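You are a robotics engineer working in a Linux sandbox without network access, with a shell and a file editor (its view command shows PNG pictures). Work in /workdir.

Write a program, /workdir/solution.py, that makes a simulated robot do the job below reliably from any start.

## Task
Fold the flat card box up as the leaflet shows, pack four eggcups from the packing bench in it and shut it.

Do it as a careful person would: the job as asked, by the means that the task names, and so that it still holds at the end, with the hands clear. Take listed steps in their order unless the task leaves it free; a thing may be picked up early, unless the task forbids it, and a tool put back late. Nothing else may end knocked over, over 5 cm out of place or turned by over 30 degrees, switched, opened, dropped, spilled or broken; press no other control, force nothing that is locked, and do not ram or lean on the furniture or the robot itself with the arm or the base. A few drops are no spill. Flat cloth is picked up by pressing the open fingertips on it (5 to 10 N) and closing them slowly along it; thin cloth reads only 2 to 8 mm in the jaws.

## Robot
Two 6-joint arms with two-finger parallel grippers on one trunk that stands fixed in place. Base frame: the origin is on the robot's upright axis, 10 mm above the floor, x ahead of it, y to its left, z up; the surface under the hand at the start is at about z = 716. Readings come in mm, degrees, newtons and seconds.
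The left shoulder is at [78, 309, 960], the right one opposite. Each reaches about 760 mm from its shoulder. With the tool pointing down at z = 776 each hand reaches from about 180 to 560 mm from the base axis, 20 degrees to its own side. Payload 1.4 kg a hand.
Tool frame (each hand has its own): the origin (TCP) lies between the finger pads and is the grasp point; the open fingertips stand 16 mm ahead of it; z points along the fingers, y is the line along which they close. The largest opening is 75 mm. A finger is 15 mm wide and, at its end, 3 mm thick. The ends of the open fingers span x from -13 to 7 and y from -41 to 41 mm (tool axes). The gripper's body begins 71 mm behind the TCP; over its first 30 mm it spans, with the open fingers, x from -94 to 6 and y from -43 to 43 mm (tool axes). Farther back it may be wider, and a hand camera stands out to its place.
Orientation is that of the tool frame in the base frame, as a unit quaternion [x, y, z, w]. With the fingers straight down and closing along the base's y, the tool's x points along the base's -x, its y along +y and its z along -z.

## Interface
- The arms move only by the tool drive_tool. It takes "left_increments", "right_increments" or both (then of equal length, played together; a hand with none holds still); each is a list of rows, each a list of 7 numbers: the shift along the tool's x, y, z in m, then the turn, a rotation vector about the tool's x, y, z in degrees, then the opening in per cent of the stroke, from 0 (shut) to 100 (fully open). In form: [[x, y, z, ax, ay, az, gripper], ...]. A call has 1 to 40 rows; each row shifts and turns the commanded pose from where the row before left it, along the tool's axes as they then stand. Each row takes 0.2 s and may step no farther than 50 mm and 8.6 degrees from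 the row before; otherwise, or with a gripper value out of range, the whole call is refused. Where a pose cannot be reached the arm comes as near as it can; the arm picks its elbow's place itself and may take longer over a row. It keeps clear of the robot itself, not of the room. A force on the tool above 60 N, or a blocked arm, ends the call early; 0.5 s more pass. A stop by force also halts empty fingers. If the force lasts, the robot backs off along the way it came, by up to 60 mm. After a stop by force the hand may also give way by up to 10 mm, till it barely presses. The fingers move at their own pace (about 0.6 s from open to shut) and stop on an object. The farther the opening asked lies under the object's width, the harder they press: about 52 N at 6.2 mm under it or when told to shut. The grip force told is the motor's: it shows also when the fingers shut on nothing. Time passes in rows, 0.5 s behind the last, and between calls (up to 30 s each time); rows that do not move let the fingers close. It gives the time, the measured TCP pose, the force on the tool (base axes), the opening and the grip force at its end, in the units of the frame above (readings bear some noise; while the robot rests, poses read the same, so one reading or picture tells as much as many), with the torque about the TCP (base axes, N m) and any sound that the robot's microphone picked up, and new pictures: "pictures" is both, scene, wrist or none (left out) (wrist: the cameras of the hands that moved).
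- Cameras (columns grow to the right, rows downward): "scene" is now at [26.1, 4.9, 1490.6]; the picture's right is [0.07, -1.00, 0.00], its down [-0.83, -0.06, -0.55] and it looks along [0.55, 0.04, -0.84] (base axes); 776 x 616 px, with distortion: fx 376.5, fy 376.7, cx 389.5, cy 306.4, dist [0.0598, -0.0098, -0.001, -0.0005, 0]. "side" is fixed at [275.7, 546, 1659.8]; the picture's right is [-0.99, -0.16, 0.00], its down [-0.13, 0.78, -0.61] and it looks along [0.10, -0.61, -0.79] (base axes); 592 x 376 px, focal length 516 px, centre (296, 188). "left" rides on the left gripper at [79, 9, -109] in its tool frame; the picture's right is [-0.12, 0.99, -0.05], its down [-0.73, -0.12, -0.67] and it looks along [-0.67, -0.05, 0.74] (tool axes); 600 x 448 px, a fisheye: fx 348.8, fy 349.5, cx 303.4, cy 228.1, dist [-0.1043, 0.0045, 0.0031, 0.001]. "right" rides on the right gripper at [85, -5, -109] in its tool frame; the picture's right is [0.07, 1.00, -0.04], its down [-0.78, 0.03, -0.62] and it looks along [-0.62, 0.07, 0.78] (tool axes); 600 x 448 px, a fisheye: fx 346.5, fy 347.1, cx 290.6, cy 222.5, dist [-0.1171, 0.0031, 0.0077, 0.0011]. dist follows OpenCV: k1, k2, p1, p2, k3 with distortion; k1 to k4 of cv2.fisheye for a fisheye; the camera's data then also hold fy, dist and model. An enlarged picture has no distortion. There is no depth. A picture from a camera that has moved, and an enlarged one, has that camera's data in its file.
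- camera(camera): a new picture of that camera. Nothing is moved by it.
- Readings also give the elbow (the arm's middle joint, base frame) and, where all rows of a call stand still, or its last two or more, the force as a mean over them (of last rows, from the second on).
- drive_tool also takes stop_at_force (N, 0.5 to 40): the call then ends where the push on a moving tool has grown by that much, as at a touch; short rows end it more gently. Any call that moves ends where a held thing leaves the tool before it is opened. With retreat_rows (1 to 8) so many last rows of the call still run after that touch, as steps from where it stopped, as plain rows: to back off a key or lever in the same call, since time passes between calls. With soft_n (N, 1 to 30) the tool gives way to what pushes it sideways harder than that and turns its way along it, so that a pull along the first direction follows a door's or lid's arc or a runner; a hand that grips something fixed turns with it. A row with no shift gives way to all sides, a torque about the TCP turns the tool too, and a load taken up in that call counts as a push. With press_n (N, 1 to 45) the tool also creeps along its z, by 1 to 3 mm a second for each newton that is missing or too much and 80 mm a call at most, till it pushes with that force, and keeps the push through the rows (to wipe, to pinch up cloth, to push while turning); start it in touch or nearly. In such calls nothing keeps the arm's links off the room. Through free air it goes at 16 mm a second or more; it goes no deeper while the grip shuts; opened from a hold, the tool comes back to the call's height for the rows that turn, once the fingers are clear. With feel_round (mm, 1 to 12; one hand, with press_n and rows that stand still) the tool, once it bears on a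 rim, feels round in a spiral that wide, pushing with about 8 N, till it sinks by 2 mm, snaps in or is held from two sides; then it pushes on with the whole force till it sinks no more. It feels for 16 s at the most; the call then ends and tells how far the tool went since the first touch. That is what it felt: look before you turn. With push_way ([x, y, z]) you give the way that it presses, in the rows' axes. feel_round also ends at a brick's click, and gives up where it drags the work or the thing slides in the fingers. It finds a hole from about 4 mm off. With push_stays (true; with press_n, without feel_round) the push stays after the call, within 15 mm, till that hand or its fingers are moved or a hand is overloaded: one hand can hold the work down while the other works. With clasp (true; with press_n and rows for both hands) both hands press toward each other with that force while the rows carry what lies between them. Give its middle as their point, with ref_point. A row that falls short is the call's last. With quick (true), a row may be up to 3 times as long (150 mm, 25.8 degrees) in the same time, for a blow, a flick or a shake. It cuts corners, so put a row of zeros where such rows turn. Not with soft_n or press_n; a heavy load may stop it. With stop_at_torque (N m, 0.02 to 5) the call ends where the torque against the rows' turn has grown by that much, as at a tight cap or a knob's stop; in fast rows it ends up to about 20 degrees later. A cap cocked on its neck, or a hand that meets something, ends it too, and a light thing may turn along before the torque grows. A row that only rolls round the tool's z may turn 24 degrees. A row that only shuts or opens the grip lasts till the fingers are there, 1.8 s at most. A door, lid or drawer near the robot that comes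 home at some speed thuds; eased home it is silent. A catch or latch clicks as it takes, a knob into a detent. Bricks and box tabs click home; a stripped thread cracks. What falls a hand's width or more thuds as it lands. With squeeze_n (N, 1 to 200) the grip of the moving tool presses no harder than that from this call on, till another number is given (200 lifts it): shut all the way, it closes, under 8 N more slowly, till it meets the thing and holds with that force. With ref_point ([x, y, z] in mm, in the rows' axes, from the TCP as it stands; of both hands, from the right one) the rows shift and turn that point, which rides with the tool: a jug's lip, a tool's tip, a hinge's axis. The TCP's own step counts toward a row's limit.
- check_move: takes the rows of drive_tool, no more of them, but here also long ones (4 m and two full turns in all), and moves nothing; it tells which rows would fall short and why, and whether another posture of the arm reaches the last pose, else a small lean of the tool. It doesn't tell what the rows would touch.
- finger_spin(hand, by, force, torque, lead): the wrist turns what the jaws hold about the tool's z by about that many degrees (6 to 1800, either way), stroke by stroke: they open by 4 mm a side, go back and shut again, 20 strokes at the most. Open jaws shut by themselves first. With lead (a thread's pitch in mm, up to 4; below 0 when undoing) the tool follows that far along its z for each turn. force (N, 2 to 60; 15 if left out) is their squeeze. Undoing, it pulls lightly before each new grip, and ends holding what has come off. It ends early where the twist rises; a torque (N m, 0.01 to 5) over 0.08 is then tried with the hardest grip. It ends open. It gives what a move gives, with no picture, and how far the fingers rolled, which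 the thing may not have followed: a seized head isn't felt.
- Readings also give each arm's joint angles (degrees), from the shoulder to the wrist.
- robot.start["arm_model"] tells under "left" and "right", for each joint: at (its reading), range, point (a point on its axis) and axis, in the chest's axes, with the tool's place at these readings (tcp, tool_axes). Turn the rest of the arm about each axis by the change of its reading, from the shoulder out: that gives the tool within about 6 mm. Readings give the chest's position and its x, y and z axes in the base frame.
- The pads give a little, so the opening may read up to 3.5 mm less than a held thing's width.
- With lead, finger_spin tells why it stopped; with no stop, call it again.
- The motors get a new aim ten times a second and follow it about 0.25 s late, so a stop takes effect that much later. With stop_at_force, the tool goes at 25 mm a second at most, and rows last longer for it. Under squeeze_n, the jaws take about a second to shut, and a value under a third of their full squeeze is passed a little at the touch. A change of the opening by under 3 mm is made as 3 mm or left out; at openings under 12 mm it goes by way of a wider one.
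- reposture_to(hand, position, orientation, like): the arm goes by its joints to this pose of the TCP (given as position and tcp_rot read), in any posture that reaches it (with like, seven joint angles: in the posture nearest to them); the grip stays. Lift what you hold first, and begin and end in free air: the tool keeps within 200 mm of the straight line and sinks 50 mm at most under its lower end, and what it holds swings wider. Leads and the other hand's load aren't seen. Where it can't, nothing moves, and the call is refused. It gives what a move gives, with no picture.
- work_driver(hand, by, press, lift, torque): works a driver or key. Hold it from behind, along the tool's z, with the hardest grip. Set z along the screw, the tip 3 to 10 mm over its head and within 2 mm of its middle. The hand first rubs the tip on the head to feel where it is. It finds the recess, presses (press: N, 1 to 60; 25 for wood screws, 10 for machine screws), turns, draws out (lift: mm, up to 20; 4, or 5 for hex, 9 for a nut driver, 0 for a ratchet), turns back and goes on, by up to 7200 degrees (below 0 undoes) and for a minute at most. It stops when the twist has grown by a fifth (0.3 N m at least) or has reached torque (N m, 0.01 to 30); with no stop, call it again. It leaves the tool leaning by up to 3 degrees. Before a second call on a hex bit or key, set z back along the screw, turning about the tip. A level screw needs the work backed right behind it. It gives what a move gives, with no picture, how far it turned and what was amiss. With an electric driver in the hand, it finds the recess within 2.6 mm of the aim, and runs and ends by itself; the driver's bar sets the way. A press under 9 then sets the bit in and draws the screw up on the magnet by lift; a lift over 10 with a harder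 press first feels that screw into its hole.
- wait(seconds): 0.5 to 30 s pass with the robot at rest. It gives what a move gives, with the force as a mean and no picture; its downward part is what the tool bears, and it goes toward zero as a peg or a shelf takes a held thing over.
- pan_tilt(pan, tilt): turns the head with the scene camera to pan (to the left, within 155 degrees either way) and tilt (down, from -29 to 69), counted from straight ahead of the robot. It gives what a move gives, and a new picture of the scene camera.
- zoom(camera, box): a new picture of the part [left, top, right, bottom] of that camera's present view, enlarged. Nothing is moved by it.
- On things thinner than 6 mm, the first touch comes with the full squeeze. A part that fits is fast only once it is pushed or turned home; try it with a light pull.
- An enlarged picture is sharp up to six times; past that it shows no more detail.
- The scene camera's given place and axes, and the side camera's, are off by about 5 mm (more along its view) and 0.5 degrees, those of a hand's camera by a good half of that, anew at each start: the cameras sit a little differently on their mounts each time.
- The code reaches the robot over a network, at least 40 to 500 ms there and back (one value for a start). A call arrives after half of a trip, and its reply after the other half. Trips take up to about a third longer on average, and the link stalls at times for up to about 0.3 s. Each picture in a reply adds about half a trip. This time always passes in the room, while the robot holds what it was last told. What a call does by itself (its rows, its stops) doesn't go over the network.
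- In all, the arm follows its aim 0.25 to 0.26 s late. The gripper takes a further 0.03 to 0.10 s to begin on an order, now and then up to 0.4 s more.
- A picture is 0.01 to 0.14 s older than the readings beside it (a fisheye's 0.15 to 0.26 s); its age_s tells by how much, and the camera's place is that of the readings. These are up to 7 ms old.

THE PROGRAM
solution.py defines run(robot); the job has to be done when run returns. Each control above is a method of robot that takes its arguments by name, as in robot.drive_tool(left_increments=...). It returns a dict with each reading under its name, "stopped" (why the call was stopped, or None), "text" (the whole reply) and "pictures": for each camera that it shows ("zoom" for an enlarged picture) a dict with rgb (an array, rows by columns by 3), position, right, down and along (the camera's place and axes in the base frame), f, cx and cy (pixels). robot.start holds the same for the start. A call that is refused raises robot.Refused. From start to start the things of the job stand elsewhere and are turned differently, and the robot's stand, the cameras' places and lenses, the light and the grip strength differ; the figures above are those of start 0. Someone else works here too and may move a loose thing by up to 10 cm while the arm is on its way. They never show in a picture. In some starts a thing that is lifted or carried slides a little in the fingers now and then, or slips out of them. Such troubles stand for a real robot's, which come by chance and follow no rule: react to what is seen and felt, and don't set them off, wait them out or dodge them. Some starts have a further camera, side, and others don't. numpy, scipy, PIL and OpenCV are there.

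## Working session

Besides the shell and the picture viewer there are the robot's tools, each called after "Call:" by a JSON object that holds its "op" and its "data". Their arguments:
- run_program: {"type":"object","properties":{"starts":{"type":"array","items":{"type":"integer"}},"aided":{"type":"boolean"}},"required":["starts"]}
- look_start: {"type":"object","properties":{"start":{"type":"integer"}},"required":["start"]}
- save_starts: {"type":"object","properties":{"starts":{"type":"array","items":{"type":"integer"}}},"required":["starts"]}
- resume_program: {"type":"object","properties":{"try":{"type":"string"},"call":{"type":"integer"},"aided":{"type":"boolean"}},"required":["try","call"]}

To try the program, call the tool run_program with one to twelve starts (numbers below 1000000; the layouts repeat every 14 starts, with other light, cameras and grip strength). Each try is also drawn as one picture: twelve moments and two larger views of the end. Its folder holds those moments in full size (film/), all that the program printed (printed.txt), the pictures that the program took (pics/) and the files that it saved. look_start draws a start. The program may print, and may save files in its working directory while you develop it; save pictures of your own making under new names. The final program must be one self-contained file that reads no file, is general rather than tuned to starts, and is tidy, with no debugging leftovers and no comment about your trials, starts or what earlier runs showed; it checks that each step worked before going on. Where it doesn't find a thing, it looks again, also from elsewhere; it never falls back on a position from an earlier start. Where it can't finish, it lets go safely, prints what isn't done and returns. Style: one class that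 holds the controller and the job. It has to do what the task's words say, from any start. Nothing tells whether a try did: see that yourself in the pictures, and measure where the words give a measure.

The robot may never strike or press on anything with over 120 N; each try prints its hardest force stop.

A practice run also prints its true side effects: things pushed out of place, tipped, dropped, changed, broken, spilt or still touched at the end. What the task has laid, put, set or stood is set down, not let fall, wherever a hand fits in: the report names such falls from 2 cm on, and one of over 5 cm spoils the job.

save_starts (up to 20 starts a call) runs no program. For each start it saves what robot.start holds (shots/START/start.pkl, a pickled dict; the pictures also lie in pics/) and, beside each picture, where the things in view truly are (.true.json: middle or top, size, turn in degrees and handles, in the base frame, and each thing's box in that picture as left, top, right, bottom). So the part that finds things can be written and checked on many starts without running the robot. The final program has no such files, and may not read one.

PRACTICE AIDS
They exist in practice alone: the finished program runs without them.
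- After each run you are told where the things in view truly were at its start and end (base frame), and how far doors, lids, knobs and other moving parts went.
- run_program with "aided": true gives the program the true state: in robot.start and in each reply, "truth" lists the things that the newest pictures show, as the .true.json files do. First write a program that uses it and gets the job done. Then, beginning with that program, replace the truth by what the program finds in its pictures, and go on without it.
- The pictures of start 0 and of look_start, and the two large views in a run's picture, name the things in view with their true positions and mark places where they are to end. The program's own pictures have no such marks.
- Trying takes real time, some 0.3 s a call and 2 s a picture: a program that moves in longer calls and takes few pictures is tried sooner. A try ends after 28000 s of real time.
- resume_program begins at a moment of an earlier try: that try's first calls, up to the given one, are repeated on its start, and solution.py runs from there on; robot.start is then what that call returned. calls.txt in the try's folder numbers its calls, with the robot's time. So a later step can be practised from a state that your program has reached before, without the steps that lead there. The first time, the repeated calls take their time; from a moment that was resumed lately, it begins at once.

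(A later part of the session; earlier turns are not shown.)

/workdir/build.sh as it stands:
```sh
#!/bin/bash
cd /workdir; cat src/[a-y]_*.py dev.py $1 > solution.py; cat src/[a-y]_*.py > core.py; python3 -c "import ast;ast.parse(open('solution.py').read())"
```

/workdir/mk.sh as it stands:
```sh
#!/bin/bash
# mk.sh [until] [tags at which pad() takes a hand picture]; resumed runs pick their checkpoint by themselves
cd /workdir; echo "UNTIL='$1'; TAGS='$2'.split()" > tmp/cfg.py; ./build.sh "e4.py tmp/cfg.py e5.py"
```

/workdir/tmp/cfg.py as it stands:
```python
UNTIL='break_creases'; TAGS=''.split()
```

```bash
cd /workdir && cat src/e_act.py
```

```text
    # ------------------------------------------------------------------ ways of the hands

    def way(self, point, axes, grip=None, force=(0, 0, 0), at=(0, 0, 0)):
        """A way that is given in the box frame; the force acts at an offset from the fingertips' middle."""
        box = turn(self.state[BOX[3]] * EZ)
        return Way(self.spot(*point), box @ axes, grip, np.r_[box @ force, box @ np.cross(at, force)])

    def local(self, point):
        return turn(-self.state[BOX[3]] * EZ) @ (point - self.state[BOX[:3]])

    def obstacles(self):
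        """Small balls that cover the rims of the eggcups and the edges of the box."""
        balls = [(*cup + 18 * heading(angle) + 27 * EZ, 8) for cup in self.cups for angle in range(0, 360, 45)]
        for corners in self.corners():
            for a, b in zip(corners, np.roll(corners, 1, 0)):
                balls += [(*p, THICK / 2) for p in np.linspace(a, b, 2 + int(np.linalg.norm(b - a) / 12))]
        return np.array(balls)

    def margin(self, hand, ways, obstacles, other=None, least=-np.inf):
        """The least room that an arm has at these ways, in its joints and from all that is about it."""
        if other is None:
            other = self.balls(OTHER[hand], self.goal[OTHER[hand]], self.grip[OTHER[hand]])
        q, room = None, np.inf
        for way in ways:
            q, miss = self.solve(hand, way.point, way.axes, q, self.true_pose)
            if miss > 0.2:
                return -10 - 15 * miss
            grip = self.grip[hand] if way.grip is None else way.grip
            balls, true = (self.balls(hand, q, grip, pose) for pose in (None, self.true_pose(hand, q)))
            aimed = self.trunk_gap(self.balls(hand, q + self.give(hand, q, way.force), 50)) if way.force[2] < -20 else 99
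            body = np.delete(true, [0, 1, 2, 9, 10, 11], 0)
            rooms = np.array([1.2 * np.abs(self.model[hand]["range"] - q[:, None]).min() - 6, 0.6 * (q[2] - 24),
                              (body[:, 2] - body[:, 3]).min() - self.state[BOX[2]] + 4, self.gap(body, obstacles) + 6,
                              min(self.trunk_gap(balls), aimed - 20) / 2 - 3, self.gap(balls, other) / 2 - 3])
            self.rooms = np.minimum(rooms, self.rooms if room < np.inf else rooms)  # DEV
            room = min(room, -4 * np.log(np.exp(-rooms / 4).sum()))
            if room <= least:
                break
        return room

    def choose(self, hand, options, ways, ample=15, other=None):
        """The first option whose ways leave the arm ample room, or else the one that leaves it the most."""
        obstacles, best, most = self.obstacles(), None, -np.inf
        for option in options:
            room = self.margin(hand, ways(option), obstacles, other, most)
            if room > most:
                best, most = option, room
            if room > ample:
                break
        return best

    def here(self, hand):
        return Way(*self.tip(hand, self.goal[hand]), self.grip[hand], self.force[hand])

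    def above(self, way, height=SAFE):
        level = max(way.point[2], self.state[BOX[2]] + height + self.hang(way.axes))
        return way._replace(point=np.r_[way.point[:2], level], force=FREE)

    def rise(self, hand, height=SAFE):
        way = self.here(hand)
        if way.force.any() or way.point[2] < self.above(way, height).point[2] - 3:
            self.move({hand: [way._replace(force=way.force / 2), way._replace(force=FREE), self.above(way, height)]})

    def visit(self, hand, way, height=SAFE):
        """Takes a hand up, over and down to a way."""
        self.rise(hand, height)
        self.swing(hand, self.above(way, height))
        self.move({hand: [way]})
        self.check_arrival(hand)

    def check_arrival(self, hand):
        if np.linalg.norm(self.tip(hand)[0] - self.here(hand).point) > 22:
            raise RuntimeError(f"the {hand} hand is held up")

    def retire(self, hand):
        """Takes a hand out of the other's way and out of the head's view."""
        side = 1 if hand == "left" else -1
        way = Way(np.array([200, side * 560, self.state[BOX[2]] + 230]), down(side * 60))
        if np.linalg.norm(self.here(hand).point - way.point) > 50:
            self.rise(hand)
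            self.swing(hand, way)

    def hold(self, hand, x, y, ways=()):
        """Pins the card to the bench with shut fingers, at or ahead of a spot, clear of the other hand's ways."""
        def fingers(option, z=THICK + 3, press=0.0):
            shift, lean, toward = option
            return self.way((x, y + shift, z), down(toward - 75 * side, lean, toward), 0, (0, 0, -press))

        side, x = -1 if hand == "left" else 1, max(x, 25 - self.inset(0, y))
        ahead = bearing(self.spot(x, y) - self.model[hand]["point"][0]) - self.state[BOX[3]]
        other = [self.balls(OTHER[hand], self.solve(OTHER[hand], *way[:2])[0], way.grip) for way in ways]
        options = product((0, 25, 50, 75, 110) if ways else (0,), (35, 43, 50, 56), (70 * side, 90 * side, ahead))
        option = self.choose(hand, sorted(options, key=lambda o: o[0] + (o[1] - 35) ** 2 / 6),
                             lambda o: [fingers(o, press=28)], 2, np.vstack(other) if ways else None)
        for again in range(2):
            self.visit(hand, fingers(option, 15))
            self.move({hand: [fingers(option, press=press) for press in (0, 5, 14, 28)]}, 6)
            if y < -100:
                self.forget([FOLD["back"], FOLD["lid"]], 2, 0)
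            if self.measure([self.overview()], {}) or again:
                return
            self.survey()

    # ------------------------------------------------------------------ creases

    def finger(self, point, axes, grip, side, force=(0, 0, 0)):
        """The way that puts the lowest corner of the pad on a side at a point of the box frame."""
        at = axes[:, 1] * np.sign(axes[:, 1] @ side) * grip / 2 - axes[:, 0] * np.clip(60 * axes[2, 0], -7, 6)
        return self.way(point - at, axes, grip, force, at)

    def stance(self, name, roll):
        """Tool axes with the right hand's pads along a crease, and the place on it to work at; the left hand holds."""
        def placed(option):
            flip, tilt, along = option
            axes = turn(roll * heading(out + 90)) @ down(ahead - flip, tilt, ahead)
            return axes, np.r_[crease, 0] + along * heading(ahead)

        def ways(option):
            axes, foot = placed(option)
            return [self.finger(foot + u * heading(out) + z * EZ, axes, 60, heading(out))
                    for u, z in ((width + 8, 0), (width + 8, SAFE), (20, SAFE), (20, 20), (-15, 38), (-0.7 * width, 15))]

        self.survey()
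        crease, (out, width) = PANELS[name][1], FLAPS[name]
        ahead = (out + 90) % 180
        option = self.choose("right", [(flip, tilt, along) for tilt in (30, 20, 40, 10) for flip in (0, 180)
                                       for along in (-15, -35, 10)], ways, 8)
        self.hold("left", -25 * heading(out)[0], 5 if "side" in name else -185, ways(option))
        return placed(option)

    def prise(self, hand, name, crease, again):
        """Pinches a panel's edge against a finger that stands behind its crease, and rolls it up."""
        def jaws(option, angle, spare=None, press=0.0, share=1.0, lift=0.0):
            flip, tilt, along = option
            span = (back + width * heading(angle)[0]) * heading(out) + (width * heading(angle)[1] - THICK) * EZ
            grip = min(STROKE, np.linalg.norm(span) + (spare or 0))
            axes = turn(np.degrees(np.arcsin(unit(span)[2])) * heading(out - 90)) @ down(out + 90 * flip, tilt, out + 90 * flip)
            foot = np.r_[crease, THICK + lift + 7 * np.sin(np.radians(tilt))] + along * heading(out + 90) - back * heading(out)
            return self.way(foot + grip / 2 * unit(span), axes, 0 if spare is None else grip,
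                            -press * (EZ + 0.04 * (spare is None) * heading(out)), -share * span / 2)

        (out, width), flat = FLAPS[name], self.state[FOLD[name]] < RAISED
        width *= heading(self.state[FOLD[name]])[0]
        back = 14 if flat else 67 - width
        option = self.choose(hand, [(f, t, a) for t in (0, 5, 10) for f in (1, -1) for a in np.roll((0, -25, 25), again)],
                             lambda o: [jaws(o, 0, 8, PRESS, 0.5, 15), jaws(o, 42, 8)], -1)
        most = next((angle for angle in range(50 if flat else 70, 30, -4)
                     if self.solve(hand, *jaws(option, angle + 4, 0)[:2])[1] < 2.5), 30)
        self.visit(hand, jaws(option, 10, 12, lift=40))
        trials = () if not flat else (7, 17, 29) if again else (25,)     # each lets the next take the edge deeper
        for top in (*trials, most):
            self.move({hand: [jaws(option, 0, 12, lift=22 if flat else 42)]})
            if not self.measure([self.shoot(hand)], {}):
                raise RuntimeError("the box is not where it was")
            self.move({hand: [jaws(option, -1, 12, press, 0) for press in (0, 2, 4, 5, 7)]
                       + [jaws(option, -1, 12, k * PRESS, 0.5 * k) for k in np.linspace(0.3, 1, 6)]}, 5)
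            self.move({hand: [jaws(option, -1, None, PRESS, 0.5)] * 6}, squeeze_n=(18, 16, 20, 15)[again] if flat else 8)
            self.pad("pinched", hand, crease, out)
            self.move({hand: [jaws(option, angle, None, np.clip(51 - 0.6 * angle, 24, PRESS), min(1, 0.8 + angle / 6))
                              for angle in np.r_[-1:2:0.6, 2:top:2.2, [top] * (1 + top // 7 if flat else 40)]]})
            self.pad("a %d" % top, hand, crease, out)
            held = self.reply[hand + "_opening"] > width - 10
            home = ([jaws(option, angle, None, PRESS) for angle in np.linspace(top, 0.4 * top, 8)] if top in trials
                    else [jaws(option, k * top, 2, 24) for k in (0.95, 0.85, 0.7, 0.55)])
            self.move({hand: home + [jaws(option, top / 3, 12, press) for press in (24, 24, 12, 0, 0)]
                       + [jaws(option, top / 3, 12, lift=6)]})
            if not held:
                break
            self.state[FOLD[name]] = max(self.state[FOLD[name]], top / 2 - 5)
        self.move({hand: [self.here(hand)]}, squeeze_n=200)

    def lift(self, hand, name):
        """Lifts a flat panel that stands out over the bench's edge from below."""
        def pad(angle, share=0.0, push=0.0, off=0.0):
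            c, s = heading(angle)[:2]
            along, across = c * heading(out) + s * EZ, c * EZ - s * heading(out)
            return self.finger(foot + width * along + off * heading(out) + 15 * axes[:, 2], axes, STROKE,
                               heading(out), share * MOMENT / width * across - push * along)

        crease, (out, width) = PANELS[name][1], FLAPS[name]
        axes, foot = self.stance(name, 22)
        self.visit(hand, pad(0, off=15))
        self.move({hand: [pad(0, 0, push) for push in (0, 3)]
                   + [pad(angle, min(1, angle / 15), np.interp(angle, (20, 50), (6.5, 0))) for angle in range(0, 56, 5)]}, 8)
        self.pad("lifted", hand, crease, out)
        self.move({hand: [pad(angle, angle / 25 - 1) for angle in range(50, 24, -5)] + [pad(25, off=20)]}, 8)

    def bend(self, hand, name, top, press=0.0, dwell=0):
        """Pushes a raised panel over to the angle top and lets it come back slowly."""
        crease, (out, width), start = PANELS[name][1], FLAPS[name], self.state[FOLD[name]]
        axes, foot = self.stance(name, 0)
        reach = width - 12

        def pad(angle, torque=0.0, off=0.0, press=0.0):
            c, s = heading(angle)[:2]
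            if angle <= 90:
                u, z = width * c + THICK / 2, max(4, width * s - 12 - 5 * c)
                force = np.array([-1 - 0.2 * c, 0]) / (width * max(s, 0.55))
            else:
                u, z, force = reach * c + THICK / 2 * s, reach * s + THICK / 2 * (1 - c), np.array([-s, c]) / reach
            push = (torque * force[0] - 0.6 * s * press) * heading(out) + (torque * force[1] - press) * EZ
            return self.finger(foot + (u + off) * heading(out) + z * EZ, axes, 50, heading(out),
                               push + 0.3 * abs(push[0]) * EY)           # toward the holding hand, not to turn the box

        self.visit(hand, pad(start, off=9))
        torque = MOMENT
        self.move({hand: [pad(start, k * torque) for k in (0, 0.3, 0.6, 0.8)]
                   + [pad(a, torque) for a in np.linspace(start, 105, 20)]}, 8)
        for _ in range(3):
            self.pad("torque %.0f" % torque, hand, crease, out)
            behind = (self.local(self.tip(hand)[0]) - self.local(pad(105).point)) @ heading(out)
            if behind < 4:
                break
            torque += 0.12 * min(behind, 10) * reach
            self.move({hand: [pad(105, torque)] * 2})
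        self.move({hand: [pad(a, torque) for a in np.arange(110, top, 6)]
                   + [pad(top, torque, press=k * press) for k in (0, 0.5, 1)]}, 8)
        if dwell:
            self.call("wait", seconds=dwell)
        self.pad("bent", hand, crease, out)
        self.move({hand: [pad(top * (KEEP + k * (1 - KEEP)), torque * max(k, 0)) for k in np.arange(1, -0.25, -0.1)]}, 8)
        self.pad("off", hand, crease, out)
        self.rise(hand)

    def tuck(self, hand, across, along, top=157):
        """One finger takes an ear round its crease, low down at first; then the other backs the side from outside."""
        ear = ("far" if across > 0 else "near") + (" front ear" if along > 0 else " back ear")
        start, out, ahead = np.clip(self.state[FOLD[ear]], -48, -40), across * EX, along * EY
        crease = 80 * out + 83 * ahead

        def jaws(tilt, angle, push=0.0, off=0.0):
            c, s = heading(angle)[:2]
            low = np.interp(angle, (-30, 5, 40, 70), (0, 1, 1, 0))
            inner = 4 - 40 * s + 5 * c + off
            grip = max(0, np.interp(angle, (110, top), (22, 1)) - inner) * np.interp(angle, (45, 70), (0, 1))
            axes = down((28 * low * across - 90) * along, tilt, -90 * along)
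            point = crease + inner * out + (40 * c + 5 * s + 15 - 7 * low) * ahead + (20 - 11 * low) * EZ
            return self.finger(point, axes, grip, -out, -push * (c * out + s * ahead) * np.interp(angle, (130, top), (1, 0)))

        tilt = self.choose(hand, (40, 33, 47),
                           lambda t: [self.above(jaws(t, start, off=20)), jaws(t, 5), jaws(t, 40), jaws(t, top)], 6)
        self.visit(hand, jaws(tilt, start, off=20))
        self.move({hand: [jaws(tilt, a, 0.7) for a in np.linspace(start, 30, 8)]}, 10)
        self.pad('30', hand, crease[:2], 90 - 90 * across, -1)
        self.check_arrival(hand)
        self.move({hand: [jaws(tilt, a, 1) for a in np.linspace(38, top, 16)]}, 10)
        self.call("wait", seconds=4)
        self.pad("top", hand, crease[:2], 90 - 90 * across, -1)
        self.move({hand: [jaws(tilt, a, (a - 80) / (top - 80)) for a in np.linspace(top, 75, 9)]}, 10)
        self.pad("off", hand, crease[:2], 90 - 90 * across, -1)
< truncated lines 251-286 >
...) @ down(0, tilt, 0),
                           grip, force, -depth * inner[:, 1])
            return way._replace(force=way.force + np.r_[0, 0, 0, MOMENT * torques[1] * heading(self.state[BOX[3]])])

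        front, roll = self.state[FOLD["front"]], self.state[FOLD["rim"]] + self.state[FOLD["inner"]]
        grip = 70 if front > 20 else 40
        tilt = self.choose(hand, (10, 20, 30), lambda t: [jaws(t, front, roll, grip), jaws(t, 26, 96, 0)], 6)
        self.visit(hand, jaws(tilt, front, roll, grip, depth=65), 130)
        self.move({hand: [jaws(tilt, front, roll, grip)] + [jaws(tilt, front, roll, 0)] * 4}, 10)
        self.pad("pinch", hand, (0, 86.5), 90, -1)
        if front < 35:
            self.move({hand: [jaws(tilt, front + 10, roll, 0, (0.8, 0)), jaws(tilt, 84, 26, 0, (0.8, -0.6))]}, 6)
            self.call("wait", seconds=6)
            self.pad("up", hand, (0, 86.5), 90, -1)
            self.move({hand: [jaws(tilt, 50, 50, 0)]}, 6)
        self.move({hand: [jaws(tilt, 38, 55, 0, (0, 0.7)), jaws(tilt, 26, 96, 0, (-0.2, 0.6))]}, 6)
        self.call("wait", seconds=5)
        self.pad("broken", hand, (0, 86.5), 90, -1)
        self.move({hand: [jaws(tilt, 45, 55, 0), jaws(tilt, 64, 44, 0, (0.3, -0.1))]}, 6)
        self.pad("up", hand, (0, 86.5), 90, -1)
        self.move({hand: [jaws(tilt, 45, 55, 0)] + [jaws(tilt, 45, 55, 60)] * 3 + [jaws(tilt, 45, 55, 60, depth=70)]}, 8)
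        self.pad("off", hand, (0, 86.5), 90, -1)

    def roll_hem(self):
        """One finger backs the front wall, the other rolls the inner wall over the ears; then the jaws pinch both."""
        stages = np.array([(44, 74, 60, 12), (62, 85, 54, 0), (72, 95, 38, 0), (72, 112, 24, 0), (76, 140, 8, 0)])

        def jaws(stage, off=0.0):
            front, roll, lean, gap = (np.interp(stage, range(len(stages)), v) for v in stages.T)
            ridge, wall, inner = self.hem(front, roll)
            point, across = ridge + 33 * inner[:, 1], turn(-lean * EX) @ EY
            force = np.interp(roll, (60, 115), (0, 0.7)) * MOMENT / 33 * inner[:, 2]
            force += max(0, MOMENT * (front - 45) / 43 - np.cross(point - 86.5 * EY, force)[0]) / 46 * wall[:, 2]
            grip = ((wall @ [0, 53, -THICK / 2] + (0, 86.5, THICK / 2) - point)
                    @ (across if front + lean < 90 else wall[:, 2] / (wall[:, 2] @ across)))
            return self.finger(point + (13, off, 0), turn(-lean * EX) @ down(0, 10, 0), grip + gap, -EY, force * (off == 0))

        def pinch(z, grip, press):
            return self.way((20, min(83.5, 91 - grip / 2), z), down(0, 10, 0), grip, (0, 0, -press))

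        def height():
            return self.local(self.tip("left")[0])[2]

        self.visit("left", jaws(0, 45), 130)
        self.move({"left": [jaws(0, 1)]}, 8)
        self.pad("s 0", "left", (0, 86.5), 90, -1)
        self.move({"left": [jaws(k) for k in np.arange(1, 33) / 8]}, 8)
        self.pad("s 4", "left", (0, 86.5), 90, -1)
        self.move({"left": [pinch(*step) for step in ((38, 30, 5), (32, 30, 7), (28, 27, 9), (27, 23, 8), (27, 19, 6))]}, 4)
        for press in (11, 15, 20, 25):
            self.move({"left": [pinch(min(27, height()), 0, 5)] * 9}, squeeze_n=35)
            self.pad("shut", "left", (0, 86.5), 90, -1)
            width = self.reply["left_opening"]
            if width < 4:
                break
            if width < 11.5 and height() < 36:
                return
            self.move({"left": [pinch(27, width + 10, k * press) for k in (0.5, 0.7, 0.9, 1, 1)]}, 4)
        raise RuntimeError("the inner wall does not go down")

    def latch_hem(self):
        """The right hand stops the inner wall's foot and pushes it; the left one presses it down by its rim."""
        def stop(y, z, push=0.0, press=0.0):
            return self.way((-35, wall + y, z), down(-15, 55, 75), 0, (0, push, -press))

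        def rim(z, push=0.0, press=0.0):
            return self.way((-20, wall - 3, z), down(62, 20, -28), 0, (0, -0.7 * push, -press))

        self.rise("right", 20)
        wall = self.local(self.tip("left")[0])[1]
        self.move({"right": [stop(-30, 22), stop(-8, 18), stop(-7, 17, 3)]}, 12)
        self.move({"right": [stop(-7, 6, push, press) for push, press in ((3, 2), (2.5, 5), (2, 9.5), (1.5, 9.5))]}, 6)
        self.pad("stop", "right", (0, 86.5), 90, 1)
        self.pad("left", "left", (0, 86.5), 90, -1)
        wall, jaws = self.local(self.tip("left")[0])[1], Way(*self.tip("left"), 26)
        self.move({"left": [jaws] * 4 + [self.above(jaws, 65)]}, squeeze_n=200)
        self.move({"left": [rim(75)]})
        self.move({"left": [rim(58), rim(57, press=4), rim(56, press=8)]}, 4)
        self.pad("10", "left", (0, 86.5), 90, -1)
        for push in (7, 0, 0, 0, 8, 0, 0, 0):
            if push:
                steps = list(zip(push * np.array([0.5, 0.8, 1, 1, 1, 1, 1, 1, 0.8, 0.5]), (10, 11, 11, 11, 12, 15, 20, 26, 30, 32)))
                self.move({"left": [rim(55, *step) for step in steps], "right": [stop(-5, 10, push) for push, _ in steps]})
            else:
                self.call("wait", seconds=3)                             # tight tabs creep home
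            self.pad("push %d" % push, "right", (0, 86.5), 90, 1)
            self.pad("40", "left", (0, 86.5), 90, -1)
            if self.clicks:
                break
        self.move({"left": [rim(55, press=32)], "right": [stop(-8, 9), stop(-25, 15)]})
        self.rise("left")
        self.pad("off", "left", (0, 86.5), 90, -1)

    def swing_back(self, end):
        """The jaws take the lid by its flap, pull the back wall up by it and let it down to the angle end."""
        flap = self.state[FOLD["flap"]]

        def jaws(tilt, back, grip, pull=0.0, depth=25):
            point, _ = self.card("flap", (0, depth - 339, -grip / 2), back=back, lid=0)
            return self.finger(np.maximum(point, (0, -400, 3)), turn(min(50, 90 - flap - back) * EX) @ down(0, tilt, 0),
                               grip, -EY, pull * turn(-back * EX) @ (0, -1, 0.15))

        start, top = self.state[FOLD["back"]] + 0.8 * self.state[FOLD["lid"]], min(90, 130 - flap)
        level = max(start, 40 - flap)
        tilt = self.choose("right", (10, 20, 30), lambda t: [jaws(t, start, 50, depth=-30), jaws(t, top, 0)], 3)
        self.visit("right", jaws(tilt, start, 50, depth=-30))
        self.move({"right": [jaws(tilt, start, 50, depth=28), jaws(tilt, level, 26)] + [jaws(tilt, level, 0)] * 5}, 8)
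        self.pad("held", "right", (0, -86.5), -90, 1)
        self.move({"right": [jaws(tilt, back, 0, 3) for back in np.linspace(level, top, 16)]}, 12)
        self.pad("up", "right", (0, -86.5), -90, 1)
        if self.reply["right_opening"] < 1:
            raise RuntimeError("the flap is not in the jaws")
        self.call("wait", seconds=8 if end else 1)
        self.move({"right": [jaws(tilt, back, 0, 2) for back in np.linspace(top, end, 12)]}, 15)
        self.pad("rest", "right", (0, -86.5), -90, 1)
        self.move({"right": [jaws(tilt, end + 4, grip) for grip in (0, 0, 30, 50, 50)] + [jaws(tilt, end + 4, 50, depth=-30)]}, 10)

    def straddle(self, first, second, force, tilt=5):
        """The way that puts the fingertips at two points of the box's middle plane."""
        _, y, z = span = np.subtract(second, first)
        axes = turn(bearing((y, z)) * EX) @ down(0, tilt, 0)
        return self.way(first + span / 2 + 0.1 * tilt * EZ, axes, np.linalg.norm(span), force)

    def bring_lid(self):
        """The right hand brings the lid over while the left one backs the front wall."""
        def under(point, lean=55, grip=0.0, force=(0, 0, 0)):
            return self.finger(np.array(point), turn(lean * EX) @ down(0, 5, 0), grip, EY, force)

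        def behind(angle, push=0.0, press=0.0):
            back = min(90, angle / 1.15)
            point, _ = self.card("lid", (0, -197, 0), back=back, lid=angle - back)
            lean = np.interp(angle, (70, 110, 126, 149), (55, 64, 63, 46))  # the lower finger backs the wall
            return under(point, lean, min(1.2 * (point[2] - 12), STROKE), (0, push, -press))

        def ahead(y, push=0.0):
            return self.way((0, y, 42), turn(-50 * EX) @ down(0, 5, 0), 0, (0, -push, 0))

        angles = np.linspace(30, 149, 25)
        pushes = np.interp(angles, (30, 100, 120, 140, 149), (0, 1.3, 3.2, 3, 1))
        self.visit("left", ahead(105))
        self.visit("right", under((0, -350, 40)))
        self.move({"right": [under((0, -330, 9))]})
        self.move({"left": [ahead(91)],
                   "right": [under((0, y, z)) for y, z in ((-284, 9), (-262, 60), (-226, 122))] + [behind(30)]}, 10)
        self.pad("R", "right", (0, -86.5), -90, 1)
        self.move({"left": [ahead(91, push) for push in pushes],
                   "right": [behind(angle, push, max(0, angle - 90) / 40) for angle, push in zip(angles, pushes)]}, 6)
        self.pad("R", "right", (0, -86.5), -90, 1)
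        self.pad("L", "left", (0, 86.5), 90, 1)
        self.move({"left": [ahead(135)]}, 12)

    def tuck_flap(self):
        """One left finger takes the lid down, the other bends the flap into the box; the right hand backs the wall."""
        def jaws(rise, flap, push=0.0, press=1.0, lever=29):
            folds = dict(back=90, lid=90 - rise, flap=flap)
            return self.straddle(self.card("lid", (0, -264, 0), **folds)[0],
                                 self.card("flap", (0, -299 - lever, 0), **folds)[0], turn(rise * EX) @ (0, -push, -press), 15)

        def both(steps, pace):
            wall = [self.straddle((0, -89, 44), (0, -42, 84), (0, 1 + step[2], -1)) for step in steps]
            self.move({"left": [jaws(*step) for step in steps], "right": wall}, pace)
            self.pad("R", "right", (0, -86.5), -90, 1)
            self.pad("L", "left", (0, 86.5), 90, 1)

        self.move({"left": [self.way((0, y, 162), down(0, 5, 0), 60) for y in (150, 55)] + [jaws(34, 35), jaws(28, 25)]}, 12)
        both([(24, 20, 0), (21, 20, 0), (21, 35, 0)], 4)
        push = 3.5
        both([(21, flap, np.interp(flap, (50, 75), (0, push))) for flap in range(45, 116, 5)], 4)
        for _ in range(4):
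            left, right = (self.local(self.tip(hand)[0])[1] - self.local(self.here(hand).point)[1] for hand in HANDS)
            if left - right < 3:
                break
            push += 0.1 * min(left - right, 10)
            both([(21, 115, push)] * 2, 4)
        both([(rise, 115, push) for rise in (18, 15, 13, 11)], 3)
        both([(11, 100, push / 2, 2, 21), (10, 70, 1, 3, 20), (9, 20, 0, 3, 22)], 3)
        both([(4, -10, 0, 4), (0, -20, 0, 7), (-1, -20, 0, 10), (-1, -20, -1, 10)], 3)

    # ------------------------------------------------------------------ carrying

    def drag(self, place):
        """Takes a raised side by its faces and slides the box to a place (x, y, turn)."""
        def jaws(option, share, wide, z=22.0):
            across, flip, tilt = option
            self.state[BOX] = start + share * (end - start)
            lean = 0.4 * share * (93 - sides[across])                    # a side that leans springs the box back
            x, y, grip = (83, -3, 24) if self.clicks else (81 + 8 * wide + lean, -25, STROKE)
            way = self.way((across * x, y, z), down(90 * flip, tilt, 90 * flip), wide * grip)
            self.state[BOX] = start
            return way

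        start, end = self.state[BOX], np.insert(np.array(place, float), 2, self.state[BOX[2]])
        sides = {-1: self.state[FOLD["near side"]], 1: self.state[FOLD["far side"]]}
        option = self.choose("right", [(a, f, t) for t in (10, 20, 30, 0, 40) for f in (1, -1) for a in sides
                                       if sides[a] >= min(40, max(sides.values()))],
                             lambda o: [jaws(o, share, 1, z) for share in (0, 1) for z in (22, SAFE)], 5)
        self.visit("right", jaws(option, 0, 1))
        self.move({"right": [jaws(option, 0, wide) for wide in (0.8, 0.6, 0.4, 0.2, 0, 0, 0, 0)]}, squeeze_n=35)
        self.move({"right": [jaws(option, share, 0, 30) for share in np.linspace(0, 1, 8)]}, 12)
        last, pull = jaws(option, 1, 0, 30), np.zeros(6)
        for _ in range(2):
            point, axes = self.tip("right")
            pull += np.r_[0.1 * np.clip(last.point - point, -15, 15)[:2], 0, 0, 0, 120 * turn_vector(last.axes @ axes.T)[2]]
            self.move({"right": [last._replace(force=pull.copy())]})
        self.move({"right": [jaws(option, 1, wide, 26) for wide in (0, 0, 0.2, 0.5, 0.75, 1)]}, squeeze_n=200)
        self.state[BOX] = end
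        self.rise("right")

    def cup_way(self, foot, yaw, lean, grip):
        """The jaws about an eggcup that stands at foot."""
        yaw += self.state[BOX[3]]
        return Way(foot + 15 * EZ + (0.5 + 12 * np.tan(np.radians(lean))) * heading(yaw), down(yaw, lean, yaw), grip)

    def cup_grips(self, cup, place):
        """The yaw and lean with which the left hand takes an eggcup, and those with which it sets it down."""
        def ways(foot, option, grip):
            return [self.cup_way(foot, *option, grip), self.cup_way(foot + ALOFT * EZ, *option, grip)]

        def best(foot, lean, grip):
            ahead = bearing(foot - self.model["left"]["point"][0]) * (not self.packed(foot))
            return self.choose("left", [(yaw, lean) for yaw in sorted(range(-120, 61, 15), key=lambda y: abs(y - ahead))],
                               lambda option: ways(foot, option, grip), 6)

        return self.choose("left", ((best(cup, lean, STROKE), best(place, lean, 60)) for lean in (10, 20, 30, 0, 38, 46, 55)),
                           lambda pair: ways(cup, pair[0], STROKE) + ways(place, pair[1], 60), 4)

    def carry(self, cup, place):
        """Takes the eggcup that stands at cup and sets it down at place; tells whether it got there."""
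        pick, put = self.cup_grips(cup, place)
        self.visit("left", self.above(self.cup_way(cup, *pick, STROKE)))
        seen = [foot for foot in self.find_cups(self.shoot("left"), cup, 70) if np.linalg.norm(foot - cup) < 25]
        if not seen:
            return False
        self.move({"left": [self.cup_way(seen[0] + lift * EZ, *pick, STROKE) for lift in (35, 0)]}, 10)
        self.move({"left": [self.cup_way(seen[0], *pick, 0)] * 5}, squeeze_n=20)
        self.laden = True
        for foot, option, lift in ((seen[0], pick, ALOFT), (place, put, ALOFT), (place, put, 10), (place, put, -2)):
            if self.reply["left_opening"] > 30:
                self.move({"left": [self.cup_way(foot + lift * EZ, *option, 0)]}, 15 if lift > 0 else 4)
                self.tell("carry", "left", "back")  # DEV
        width, self.laden = self.reply["left_opening"], False
        self.move({"left": [self.here("left")._replace(grip=min(STROKE, width + 10))] * 2}, squeeze_n=200)
        self.rise("left")
        return width > 30

    def packed(self, cup):
        return np.abs(self.local(cup)[:2]).max() < 75
```

```bash
cd /workdir && cat src/a_base.py src/c_move.py; cat e4.py; cat sum.sh
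```

```text
"""Fold a flat mailer box as its leaflet shows, pack four eggcups in it and shut it.

Lengths are in mm, angles in degrees, forces in N.  The box frame has its origin on the bench under the
middle of the box's floor, X across the box (away from the robot), Y toward the front wall and Z up.
"""
import re
from collections import namedtuple
from contextlib import suppress
from itertools import product

import cv2
import numpy as np
from scipy.ndimage import map_coordinates
from scipy.spatial.distance import cdist
from scipy.spatial.transform import Rotation

EX, EY, EZ = np.eye(3)
HANDS = ("left", "right")
OTHER = {"left": "right", "right": "left"}

# The arms.
JOINTS = [0, 1, 3, 4, 5, 6]                              # the readings that belong to real joints
STIFFNESS = np.radians([80, 80, 80, 10, 10, 10]) * 1000  # N mm per degree
FLEX = np.array([0.03, 0.03, 0.06, 0.45, 0.55, 0.55]) / 1000  # degrees per N mm that the readings don't show
GIVE = (22.0, 183.0)                                     # the most that a joint and the tool are made to give way
LAG = np.array([0.2, 0.7, 0.45, 0.3, 0.33, 0.3])         # how far friction keeps a joint behind its aim
SLACK = (np.r_[LAG, np.zeros(12)],                       # friction, sag and the aim's offset, with their doubt
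         np.diag(np.r_[LAG / 2, LAG / 2, 4, 4, 4, 0.5, 0.5, 0.5] ** 2))
TIP = np.array([0.0, 0.0, 16.0])                         # between the fingertips, in the tool frame
STROKE = 75.0
SAFE = 75.0                                              # the height at which a hand clears all things
ALOFT = 90.0                                             # how high an eggcup is carried
PRESS = 35.0
MOMENT, KEEP = 145.0, 0.55
CUP_HEIGHT, CUP_RADIUS = 34.0, 25.5

# A place on a hand's way: fingertips, tool axes, opening, and the force and torque to be exerted there.
FREE = np.zeros(6)
Way = namedtuple("Way", "point axes grip force", defaults=(None, FREE))

# The flat blank.  Each panel: parent, a point of its crease, the crease's direction and its outline.
THICK = 3.0
PANELS = {
    "floor": (None, (0, 0), (1, 0), [(-81.5, -86.5), (81.5, -86.5), (81.5, 86.5), (-81.5, 86.5)]),
    "front": ("floor", (0, 86.5), (1, 0), [(-82, 86.5), (82, 86.5), (82, 138), (-82, 138)]),
    "rim": ("front", (0, 138), (1, 0), [(-78.5, 138), (78.5, 138), (78.5, 144.5), (-78.5, 144.5)]),
    "inner": ("rim", (0, 144.5), (1, 0), [(-78.5, 144.5), (78.5, 144.5), (75.3, 191.4), (61, 191.4), (59.5, 194.2),
                                          (29, 194.2), (27.5, 191.4), (-27.5, 191.4), (-29, 194.2),
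                                          (-59.5, 194.2), (-61, 191.4), (-75.3, 191.4)]),
    "back": ("floor", (0, -86.5), (-1, 0), [(81, -86.5), (-81, -86.5), (-81, -137), (81, -137)]),
    "lid": ("back", (0, -137), (-1, 0), [(76.7, -137), (-76.7, -137), (-76.7, -299), (76.7, -299)]),
    "flap": ("lid", (0, -299), (-1, 0), [(71, -299), (-71, -299), (-60, -339), (60, -339)]),
}
for _name, _s in (("far", 1), ("near", -1)):
    for _part, _parent, _pivot, _axis, _outline in (
            ("side", "floor", (81.5, 0), (0, -_s), [(81.5, 83), (81.5, -83), (131.7, -83), (131.7, 83)]),
            ("front ear", _name + " side", (107, 83), (1, 0),
             [(84, 83), (129.7, 83), (129.7, 122), (119.7, 141.4), (84, 141.4)]),
            ("back ear", _name + " side", (107, -83), (-1, 0),
             [(129.7, -83), (84, -83), (84, -141), (119.5, -141), (129.7, -121.5)]),
            ("wing", "lid", (77, -216), (0, -_s), [(77, -143), (77, -290.5), (118.6, -273.7), (118.6, -189),
                                                   (103, -161), (94, -151), (86, -145.5)])):
        PANELS[f"{_name} {_part}"] = (_parent, (_s * _pivot[0], _pivot[1]), _axis,
                                      [(_s * x, y) for x, y in _outline][::_s])
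RAISED = 11                                              # the angle from which on a finger gets behind a panel
CREASES = list(PANELS)[1:]
FLAPS = {"far side": (0, 50.2), "near side": (180, 50.2), "far wing": (0, 41.6), "near wing": (180, 41.6),
         "inner": (90, 53.4), "flap": (-90, 40.0)}       # which way the free panels point, and their widths
SLOTS = [[(s * x, y) for x, y in [(26.5, 76.5), (26.5, 81.2), (62.2, 81.2), (62.2, 76.5)]][::s] for s in (1, -1)]

MAP_ORIGIN = np.array([120.0, -850.0])                   # the corner of the view of the bench from above

# Where each unknown stands in the estimate.
ARM = {"left": np.arange(0, 45), "right": np.arange(45, 90)}
MOUNT = {"left": np.arange(90, 96), "right": np.arange(96, 102), "scene": np.arange(102, 108)}
BOX = np.arange(108, 112)                                # x, y, the bench's height, the turn
FOLD = {name: 112 + i for i, name in enumerate(CREASES)}
JITTER = 112 + len(CREASES) + np.arange(6)               # what is amiss with one picture's pose alone
UNKNOWNS = JITTER[-1] + 1


def unit(v):
    v = np.asarray(v, float)
    return v / np.maximum(np.linalg.norm(v, axis=-1, keepdims=True), 1e-12)


def skew(v):
    return np.array([[0, -v[2], v[1]], [v[2], 0, -v[0]], [-v[1], v[0], 0]])


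def turn(vector):
    """The rotation matrix of a rotation vector."""
    angle = float(np.sqrt(np.dot(vector, vector)))
    if angle < 1e-9:
        return np.eye(3)
    k, t = skew(np.asarray(vector) / angle), np.radians(angle)
    return np.eye(3) + np.sin(t) * k + (1 - np.cos(t)) * k @ k


def turn_vector(matrix):
    return np.degrees(Rotation.from_matrix(matrix).as_rotvec())


def heading(angle):
    return np.array([np.cos(np.radians(angle)), np.sin(np.radians(angle)), 0.0])


def bearing(v):
    return float(np.degrees(np.arctan2(v[1], v[0])))


def down(yaw, lean=0.0, toward=0.0):
    """Tool axes: fingers down with the camera looking along yaw, then leant so that they point toward a bearing."""
    return turn(lean * heading(toward - 90)) @ turn(yaw * EZ) @ np.diag([-1.0, 1.0, -1.0])


def project(picture, local):
    """The pixels of points that are given in a camera's own axes."""
    x, y, z = np.moveaxis(np.asarray(local, float), -1, 0)
    k = picture.get("dist")
    if picture.get("model") == "fisheye":
        r = np.hypot(x, y) + 1e-9
        t = np.minimum(np.arctan2(r, z), 1.5)
        s = t * (1 + k[0] * t ** 2 + k[1] * t ** 4 + k[2] * t ** 6 + k[3] * t ** 8) / r
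        x, y = x * s, y * s
    else:
        x, y = x / np.maximum(z, 1e-3), y / np.maximum(z, 1e-3)
        if k is not None:
            r = np.minimum(x * x + y * y, 3)
            s = 1 + k[0] * r + k[1] * r ** 2 + k[4] * r ** 3
            x, y = (x * s + 2 * k[2] * x * y + k[3] * (r + 2 * x * x),
                    y * s + 2 * k[3] * x * y + k[2] * (r + 2 * y * y))
    return np.stack([picture["f"] * x + picture["cx"], picture.get("fy", picture["f"]) * y + picture["cy"]], -1)


def sample(image, pixels):
    """An image's values at pixels; NaN outside it."""
    at = [pixels[..., 1], pixels[..., 0]]
    if image.ndim == 2:
        return map_coordinates(image, at, order=1, cval=np.nan)
    return np.stack([map_coordinates(image[..., i], at, order=1, cval=np.nan) for i in range(image.shape[2])], -1)


def branch(name):
    """A panel and all that hang on it."""
    return [name] + [leaf for child in CREASES if PANELS[child][0] == name for leaf in branch(child)]


def chart():
    """A map of the flat blank with two pixels to the mm that holds each panel's number, or -1."""
    image = np.full((1400, 600), -1, np.int32)
    for i, outline in [*enumerate(panel[3] for panel in PANELS.values()), *((-1, slot) for slot in SLOTS)]:
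        cv2.fillPoly(image, [np.int32(np.round(2 * np.add(outline, (150, 350))))], i)
    return image


def panel_at(points, image=chart()):
    column, row = np.clip(np.round(2 * (points[..., :2] + (150, 350))), 0, (599, 1399)).astype(int).T
    return image[row, column]


def edge_samples(name):
    """Points along a flat panel's edges, the way out of it at each, and the crease that lies there, or -1."""
    points, outs = [], []
    for outline in [PANELS[name][3]] + (SLOTS if name == "floor" else []):
        corners = np.array([(*p, THICK / 2) for p in outline])
        for a, b in zip(corners, np.roll(corners, -1, 0)):
            length = np.linalg.norm(b - a)
            for t in np.linspace(3, length - 3, int(length / 6)) if length > 8 else []:
                points.append(a + t * unit(b - a))
                outs.append(np.cross(unit(b - a), EZ))
    points, outs = np.array(points), np.array(outs)
    beyond = panel_at(points + outs)
    return points, outs, np.where(beyond < 0, -1, np.maximum(beyond, list(PANELS).index(name)) - 1)


EDGES = {name: edge_samples(name) for name in PANELS if name != "rim"}


class BoxPacker:
    """The controller of two soft arms, an estimate of arms, cameras and box, and the job itself."""

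    def __init__(self, robot):
        self.robot = robot
        self.reply = robot.start
        self.model = {}
        for hand in HANDS:
            m, chest = robot.start["arm_model"][hand], np.array(robot.start["chest position"])
            self.model[hand] = dict(
                at=np.array(m["at"])[JOINTS], range=np.array(m["range"])[JOINTS],
                point=np.array(m["point"])[JOINTS] + chest, axis=unit(np.array(m["axis"])[JOINTS]),
                tcp=np.array(m["tcp"]) + chest, axes=Rotation.from_matrix(np.array(m["tool_axes"]).T).as_matrix())
            self.model[hand]["range"][2, 0] = 20                         # the elbow stays bent
        spread = np.full(UNKNOWNS, 0.01)
        for hand in HANDS:
            spread[ARM[hand]] = [2, 2, 2, 3, 3, 3] + [0.1, 0.15, 0.8] + [6.0] * 3 + [0.5] * 3 + ([1.0] * 3 + [0.3] * 3) * 5
            spread[MOUNT[hand]] = [3.0] * 3 + [0.3] * 3
        spread[MOUNT["scene"]] = [5, 5, 10, 0.5, 0.5, 0.5]
        spread[BOX] = [100, 100, 15, 30]
        self.state, self.doubt = np.zeros(UNKNOWNS), np.diag(spread ** 2)
        self.state[BOX] = (450, -150, 724, 0)
        self.goal, self.aim, self.force = {}, {}, {}                     # the joints' goal, the pose told, the load
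        self.lead = {hand: np.zeros(6) for hand in HANDS}                # which way each joint last turned
        self.slack = {hand: SLACK for hand in HANDS}
        self.cups, self.laden, self.clicks = [], False, 0
        self.grip = {hand: min(STROKE, self.reply[hand + "_opening"]) for hand in HANDS}
        for hand in HANDS:
            self.settle(hand)

    # ------------------------------------------------------------------ motion

    def play(self, tracks, **options):
        """Drives the hands along steps of (joint angles, opening, force), leading friction and load by the aim."""
        for hand, other in OTHER.items():
            if other not in tracks and self.force[other][2] < -10:      # a hand that holds braces against the other
                tracks = {**tracks, other: [(self.goal[other], self.grip[other],
                                             np.r_[-0.85 * force[:2], self.force[other][2:]])
                                            for _, _, force in tracks[hand]]}
        rows = [(i, row) for i, step in enumerate(zip(*tracks.values())) for row in self.rows(dict(zip(tracks, step)))]
        for first in range(0, len(rows), 40):
            self.call("drive_tool", **options,
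                      **{hand + "_increments": [row[hand] for _, row in rows[first:first + 40]] for hand in tracks})
            trouble = self.reply["stopped"] or next((key for key in self.reply if "out of reach" in key), None)
            if trouble:
                for hand in sorted(tracks, key=lambda hand: -self.force[hand][2]):
                    self.settle(hand)
                if "held thing" not in trouble:
                    raise RuntimeError(f"a move was cut short: {trouble}")
                done = rows[min(first + int(re.search(r"\d+", trouble)[0]), len(rows)) - 1][0]
                return self.play({hand: track[done + 1:] or track[-1:] for hand, track in tracks.items()}, **options)

    def settle(self, hand):
        """Tells a hand to be where it is, so that it bears no load and its aim is known."""
        self.aim[hand], self.goal[hand], self.force[hand] = self.read_pose(hand), self.joints(hand), FREE
        with suppress(self.robot.Refused):
            self.call("reposture_to", hand=hand, position=self.reply[hand + "_position"],
                      orientation=self.reply[hand + "_tcp_rot"], like=self.reply[hand + "_joint angles"])

    def rows(self, step):
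        """The robot's rows that take the hands on to a step."""
        moves = {}
        for hand, (q, grip, force) in step.items():
            self.lead[hand] = np.clip(self.lead[hand] + 12 * (q - self.goal[hand]), -1, 1)
            self.goal[hand], self.grip[hand], self.force[hand] = q, grip, force
            told = q + self.slack_slopes(hand, q) @ self.slack[hand][0] + self.give(hand, q, force)
            told = np.clip(told, *(self.model[hand]["range"] + (3, -3)).T)
            (start, was), self.aim[hand] = self.aim[hand], self.chain(hand, told)[:2]
            moves[hand] = (was.T @ (self.aim[hand][0] - start), turn_vector(was.T @ self.aim[hand][1]))
        parts = 1 + int(np.max(np.linalg.norm(list(moves.values()), axis=2) / (49, 8.5)))
        return [{hand: np.r_[shift @ turn(spin * i / parts) / parts / 1000, spin / parts,
                             100 * self.grip[hand] / STROKE].tolist() for hand, (shift, spin) in moves.items()}
                for i in range(parts)]

    def give(self, hand, q, force):
        """How far the joints' aims must lie beyond them for the hand to exert a force."""
        levers = self.levers(hand, q)
        give = levers @ force / STIFFNESS
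        give /= max(1, np.abs(give).max() / GIVE[0], np.linalg.norm(np.radians(give) @ levers[:, :3]) / GIVE[1])
        return give * (1 + FLEX * STIFFNESS)

    def call(self, control, **arguments):
        reply = getattr(self.robot, control)(**arguments)
        self.clicks += "".join(re.findall(r"heard.*", reply["text"])).count("click")
        if "left_position" in reply:
            self.reply = reply
        return reply

    def move(self, ways, pace=20.0, **options):
        """Takes the hands through their lists of ways in straight lines, in step, by pace mm a row."""
        tracks = {hand: [] for hand in ways}
        last = {hand: Way(*self.tip(hand, self.goal[hand]), self.grip[hand], self.force[hand]) for hand in ways}
        for k in range(max(len(w) for w in ways.values())):
            ahead = {hand: w[min(k, len(w) - 1)] for hand, w in ways.items()}
            spins = {hand: turn_vector(last[hand].axes.T @ way.axes) for hand, way in ahead.items()}
            parts = 1 + int(max(max(np.linalg.norm(way.point - last[hand].point) / pace,
                                    np.linalg.norm(spins[hand]) / min(7.0, pace)) for hand, way in ahead.items()))
            for hand, way in ahead.items():
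                old, q = last[hand], tracks[hand][-1][0] if tracks[hand] else self.goal[hand]
                way = way._replace(grip=old.grip if way.grip is None else way.grip)
                for t in np.arange(1, parts + 1) / parts:
                    q, miss = self.solve(hand, old.point + t * (way.point - old.point),
                                         old.axes @ turn(t * spins[hand]), q)
                    if miss > 3:
                        raise RuntimeError(f"the {hand} hand cannot reach {way.point.round()}")
                    tracks[hand].append((q, way.grip, old.force + t * (way.force - old.force)))
                last[hand] = way
        self.play(tracks, **options)

    def swing(self, hand, way):
        """Takes a hand through free air by its joints, without letting it dip."""
        start, (end, miss) = self.goal[hand], self.solve(hand, way.point, way.axes)
        if miss > 3:
            raise RuntimeError(f"the {hand} hand cannot reach {way.point.round()}")
        path = np.linspace(start, end, 3 + int(np.abs((end - start) / [4, 4, 5, 6, 6, 7]).max()))
        poses = [self.tip(hand, q) for q in path]
        heights = np.array([point[2] - self.hang(axes) for point, axes in poses])
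        lifts = np.maximum(np.linspace(heights[0], heights[-1], len(path)) - heights, 0)
        self.play({hand: [(self.solve(hand, point + lift * EZ, axes, q)[0],
                           self.grip[hand] if way.grip is None else way.grip, FREE)
                          for q, (point, axes), lift in zip(path, poses, lifts)][1:]})
        self.gauge_slack(hand)

    def slack_slopes(self, hand, q):
        """How the joints' shortfall in free air grows with their friction, their sag and the aim's offset."""
        _, _, points, pivots, _ = self.chain(hand, q)
        twists = np.vstack([np.radians(np.cross(pivots, (400, 0, 760) - points)).T, pivots.T])
        return np.hstack([np.diag(self.lead[hand]), np.eye(6), np.linalg.inv(twists)])

    def gauge_slack(self, hand):
        """Learns from the shortfall that a move through free air has left."""
        q, (slack, doubt) = self.goal[hand], self.slack[hand]
        slopes, scatter = self.slack_slopes(hand, q), np.linalg.inv(self.levers(hand, q).T) * np.repeat((30, 0.15), 3)
        gain = doubt @ slopes.T @ np.linalg.inv(slopes @ doubt @ slopes.T + scatter @ scatter.T + 0.02 * np.eye(6))
        self.slack[hand] = (slack + gain @ (self.strain(hand) - slopes @ slack),
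                            doubt - gain @ slopes @ doubt + SLACK[1] / 400)

def W(b,x,y,z,yaw,lean=0,toward=0,g=None,F=(0,0,0),at=(0,0,0)):
    th=b.state[BOX[3]]
    return Way(b.spot(x,y,z),down(yaw+th,lean,toward+th),g,np.r_[turn(th*EZ)@np.array(F,float),turn(th*EZ)@np.cross(at,F)])
def snap(b,cam='scene',at=(0,0,30),half=230):
    if not hasattr(b,'sc'): b.sc={k:v for k,v in b.shoot('scene').items() if k!='rgb'}
    u=b.pixels(b.sc,b.spot(*at)); h=half*b.sc['f']/np.linalg.norm(b.spot(*at)-b.sc['position'])
    return b.shoot('scene',[u[0]-h,u[1]-h*.79,u[0]+h,u[1]+h*.79])
def side(b,at=(0,0,30),half=130):
    P=b.robot.start['pictures']['side'] if 'side' in b.robot.start.get('pictures',{}) else pickle.load(open('/workdir/shots/4/start.pkl','rb'))['pictures']['side']
    v=np.array([P['right'],P['down'],P['along']])@(b.spot(*at)-P['position']); u=project(P,v); h=half*P['f']/v[2]; box=[int(x) for x in (u[0]-h,u[1]-h*.63,u[0]+h,u[1]+h*.63)]
    r=b.call('camera',camera='side')['pictures']['side'] if box is None else b.call('zoom',camera='side',box=box)['pictures']['zoom']
    cv2.imwrite('p%03d_side.jpg'%b.ncall,r['rgb'][...,::-1])
def truebox(b):
    T=b.T; M={'near side':(-81.5,0),'far side':(81.5,0),'front':(0,86.5),'back':(0,-86.5)}
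    ks=[k for k in M if k in b.fresh]
    A=np.array([M[k] for k in ks]+[(0,0)]);B=np.array([T[k]['pivot'][:2] for k in ks]+[T['']['centre'][:2]])
    a=A-A.mean(0);c=B-B.mean(0); th=np.degrees(np.arctan2(np.sum(a[:,0]*c[:,1]-a[:,1]*c[:,0]),np.sum(a*c))) if len(ks)>1 else T['']['yaw']%360-180
    return np.r_[B.mean(0)-turn(th*EZ)[:2,:2]@A.mean(0),th]
def sync(b): b.state[BOX[[0,1,3]]]=truebox(b)+(3,2,0)
def look(b):
    for n in CREASES:
        if n in b.T: b.state[FOLD[n]]=b.T[n]['now']
    b.forget(BOX[[0,1,3]],(6,6,2)); BoxPacker.fit(b,b.overview())
def folds(b):
    for n in CREASES:
        if n in b.T: b.state[FOLD[n]]=b.T[n]['now']
#!/bin/bash
# sum.sh NNN : checkpoints reached and troubles of each start of a run
cd /workdir; for d in runs/$1_*; do echo "## $d: $(grep -o 'checkpoint [a-z_]* call [0-9]*' $d/log.txt | awk '{printf "%s %s, ", substr($2,1,9), $4}')"; grep -E 'PRINT|GAVE|Error|heard' $d/log.txt | sed 's/; the commanded pose is now the measured one//; s/a move was cut short: //; s/PRINT While//' | cut -c1-170 | uniq -c | tr -s ' ' | head -${2:-4}; done
```

```bash
cd /workdir && sed -n 249,290p src/e_act.py; grep -n "DEV\|def felt\|self\.felt" src/*.py
```

```text
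        self.move({hand: [jaws(tilt, a, (a - 80) / (top - 80)) for a in np.linspace(top, 75, 9)]}, 10)
        self.pad("off", hand, crease[:2], 90 - 90 * across, -1)
        self.rise(hand)

    def card(self, name, point, **folds):
        """Where a point of the flat blank would be in the box frame with these folds, and its panel's axes."""
        state = self.state.copy()
        state[BOX], state[[FOLD[crease] for crease in folds]] = 0, list(folds.values())
        axes, shift = self.frames(state)[name]
        return axes @ point + shift, axes

    def hem(self, front, roll):
        """The outside of the front wall and the inner wall: the ridge between them, and the axes of each."""
        rim = np.interp(roll, (20, 50, 140, 180), (2, 12, 18, 85))
        ridge, inner = self.card("inner", (0, 144.5, 0), front=front, rim=rim, inner=roll - rim)
        return ridge, turn(front * EX), inner

    def raise_front(self, hand):
        """Shut fingers wedge under the inner wall's edge and push the front wall upright."""
        def wedge(tilt, front, share=1.0, off=0.0):
            ridge, _, inner = self.hem(front, 8 + 32 * share)
            return self.finger(ridge + 34 * inner[:, 1] + off * EY, turn(-35 * EX) @ down(0, tilt, 0), 0, -EY,
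                               share * MOMENT / 90 * unit([0, -1, 0.9 - front / 70]))

        tilt = self.choose(hand, (10, 20, 30), lambda t: [wedge(t, 0), wedge(t, 85)], 6)
        self.visit(hand, wedge(tilt, 0, 0, 25))
        self.move({hand: [wedge(tilt, front, min(1, front / 10)) for front in range(0, 86, 5)]}, 8)
        self.call("wait", seconds=6)
        self.pad("up", hand, (0, 86.5), 90, -1)
        self.move({hand: [wedge(tilt, 35 + 50 * k, k) for k in np.linspace(1, 0, 8)]}, 10)
        self.pad("off", hand, (0, 86.5), 90, -1)

    def crease_hem(self, hand):
        """The jaws take the inner wall by its faces, raise the front wall by it if need be, and break its crease."""
        def jaws(tilt, front, roll, grip, torques=(0, 0), depth=22):
            ridge, _, inner = self.hem(front, roll)
            force = np.cross(EX, ridge - 86.5 * EY) * MOMENT * (torques[0] - torques[1]) / 58 ** 2
            way = self.way(ridge + inner @ [0, depth, THICK / 2], turn((front + roll - 90) * EX) @ down(0, tilt, 0),
                           grip, force, -depth * inner[:, 1])
            return way._replace(force=way.force + np.r_[0, 0, 0, MOMENT * torques[1] * heading(self.state[BOX[3]])])

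        front, roll = self.state[FOLD["front"]], self.state[FOLD["rim"]] + self.state[FOLD["inner"]]
src/b_kin.py:96:    def felt(self, hand):
src/d_see.py:134:        self.at = at[inside]  # DEV
src/d_see.py:265:            self.scores = getattr(self, "scores", []) + [score.max()]  # DEV
src/d_see.py:268:        self.rest = score.max()  # DEV
src/d_see.py:286:        self.rest = max((edge for edge in strong if edge[1] > nearest - 20), key=lambda edge: edge[0])[0]  # DEV
src/e_act.py:35:            self.rooms = np.minimum(rooms, self.rooms if room < np.inf else rooms)  # DEV
src/e_act.py:525:                self.tell("carry", "left", "back")  # DEV
src/f_job.py:310:                log("   lid", folds, found, sought, self.state[[FOLD["back"], FOLD["lid"], FOLD["flap"]]])  # DEV
```

```bash
cd /workdir && ./mk.sh; ./py feas.py 398,-5,0
```

```text
398.0 -5.0 0.0 prise:AIM24 prise:-1t prise:AIM12 view:AIM26 view:AIM25 hold:1x
```

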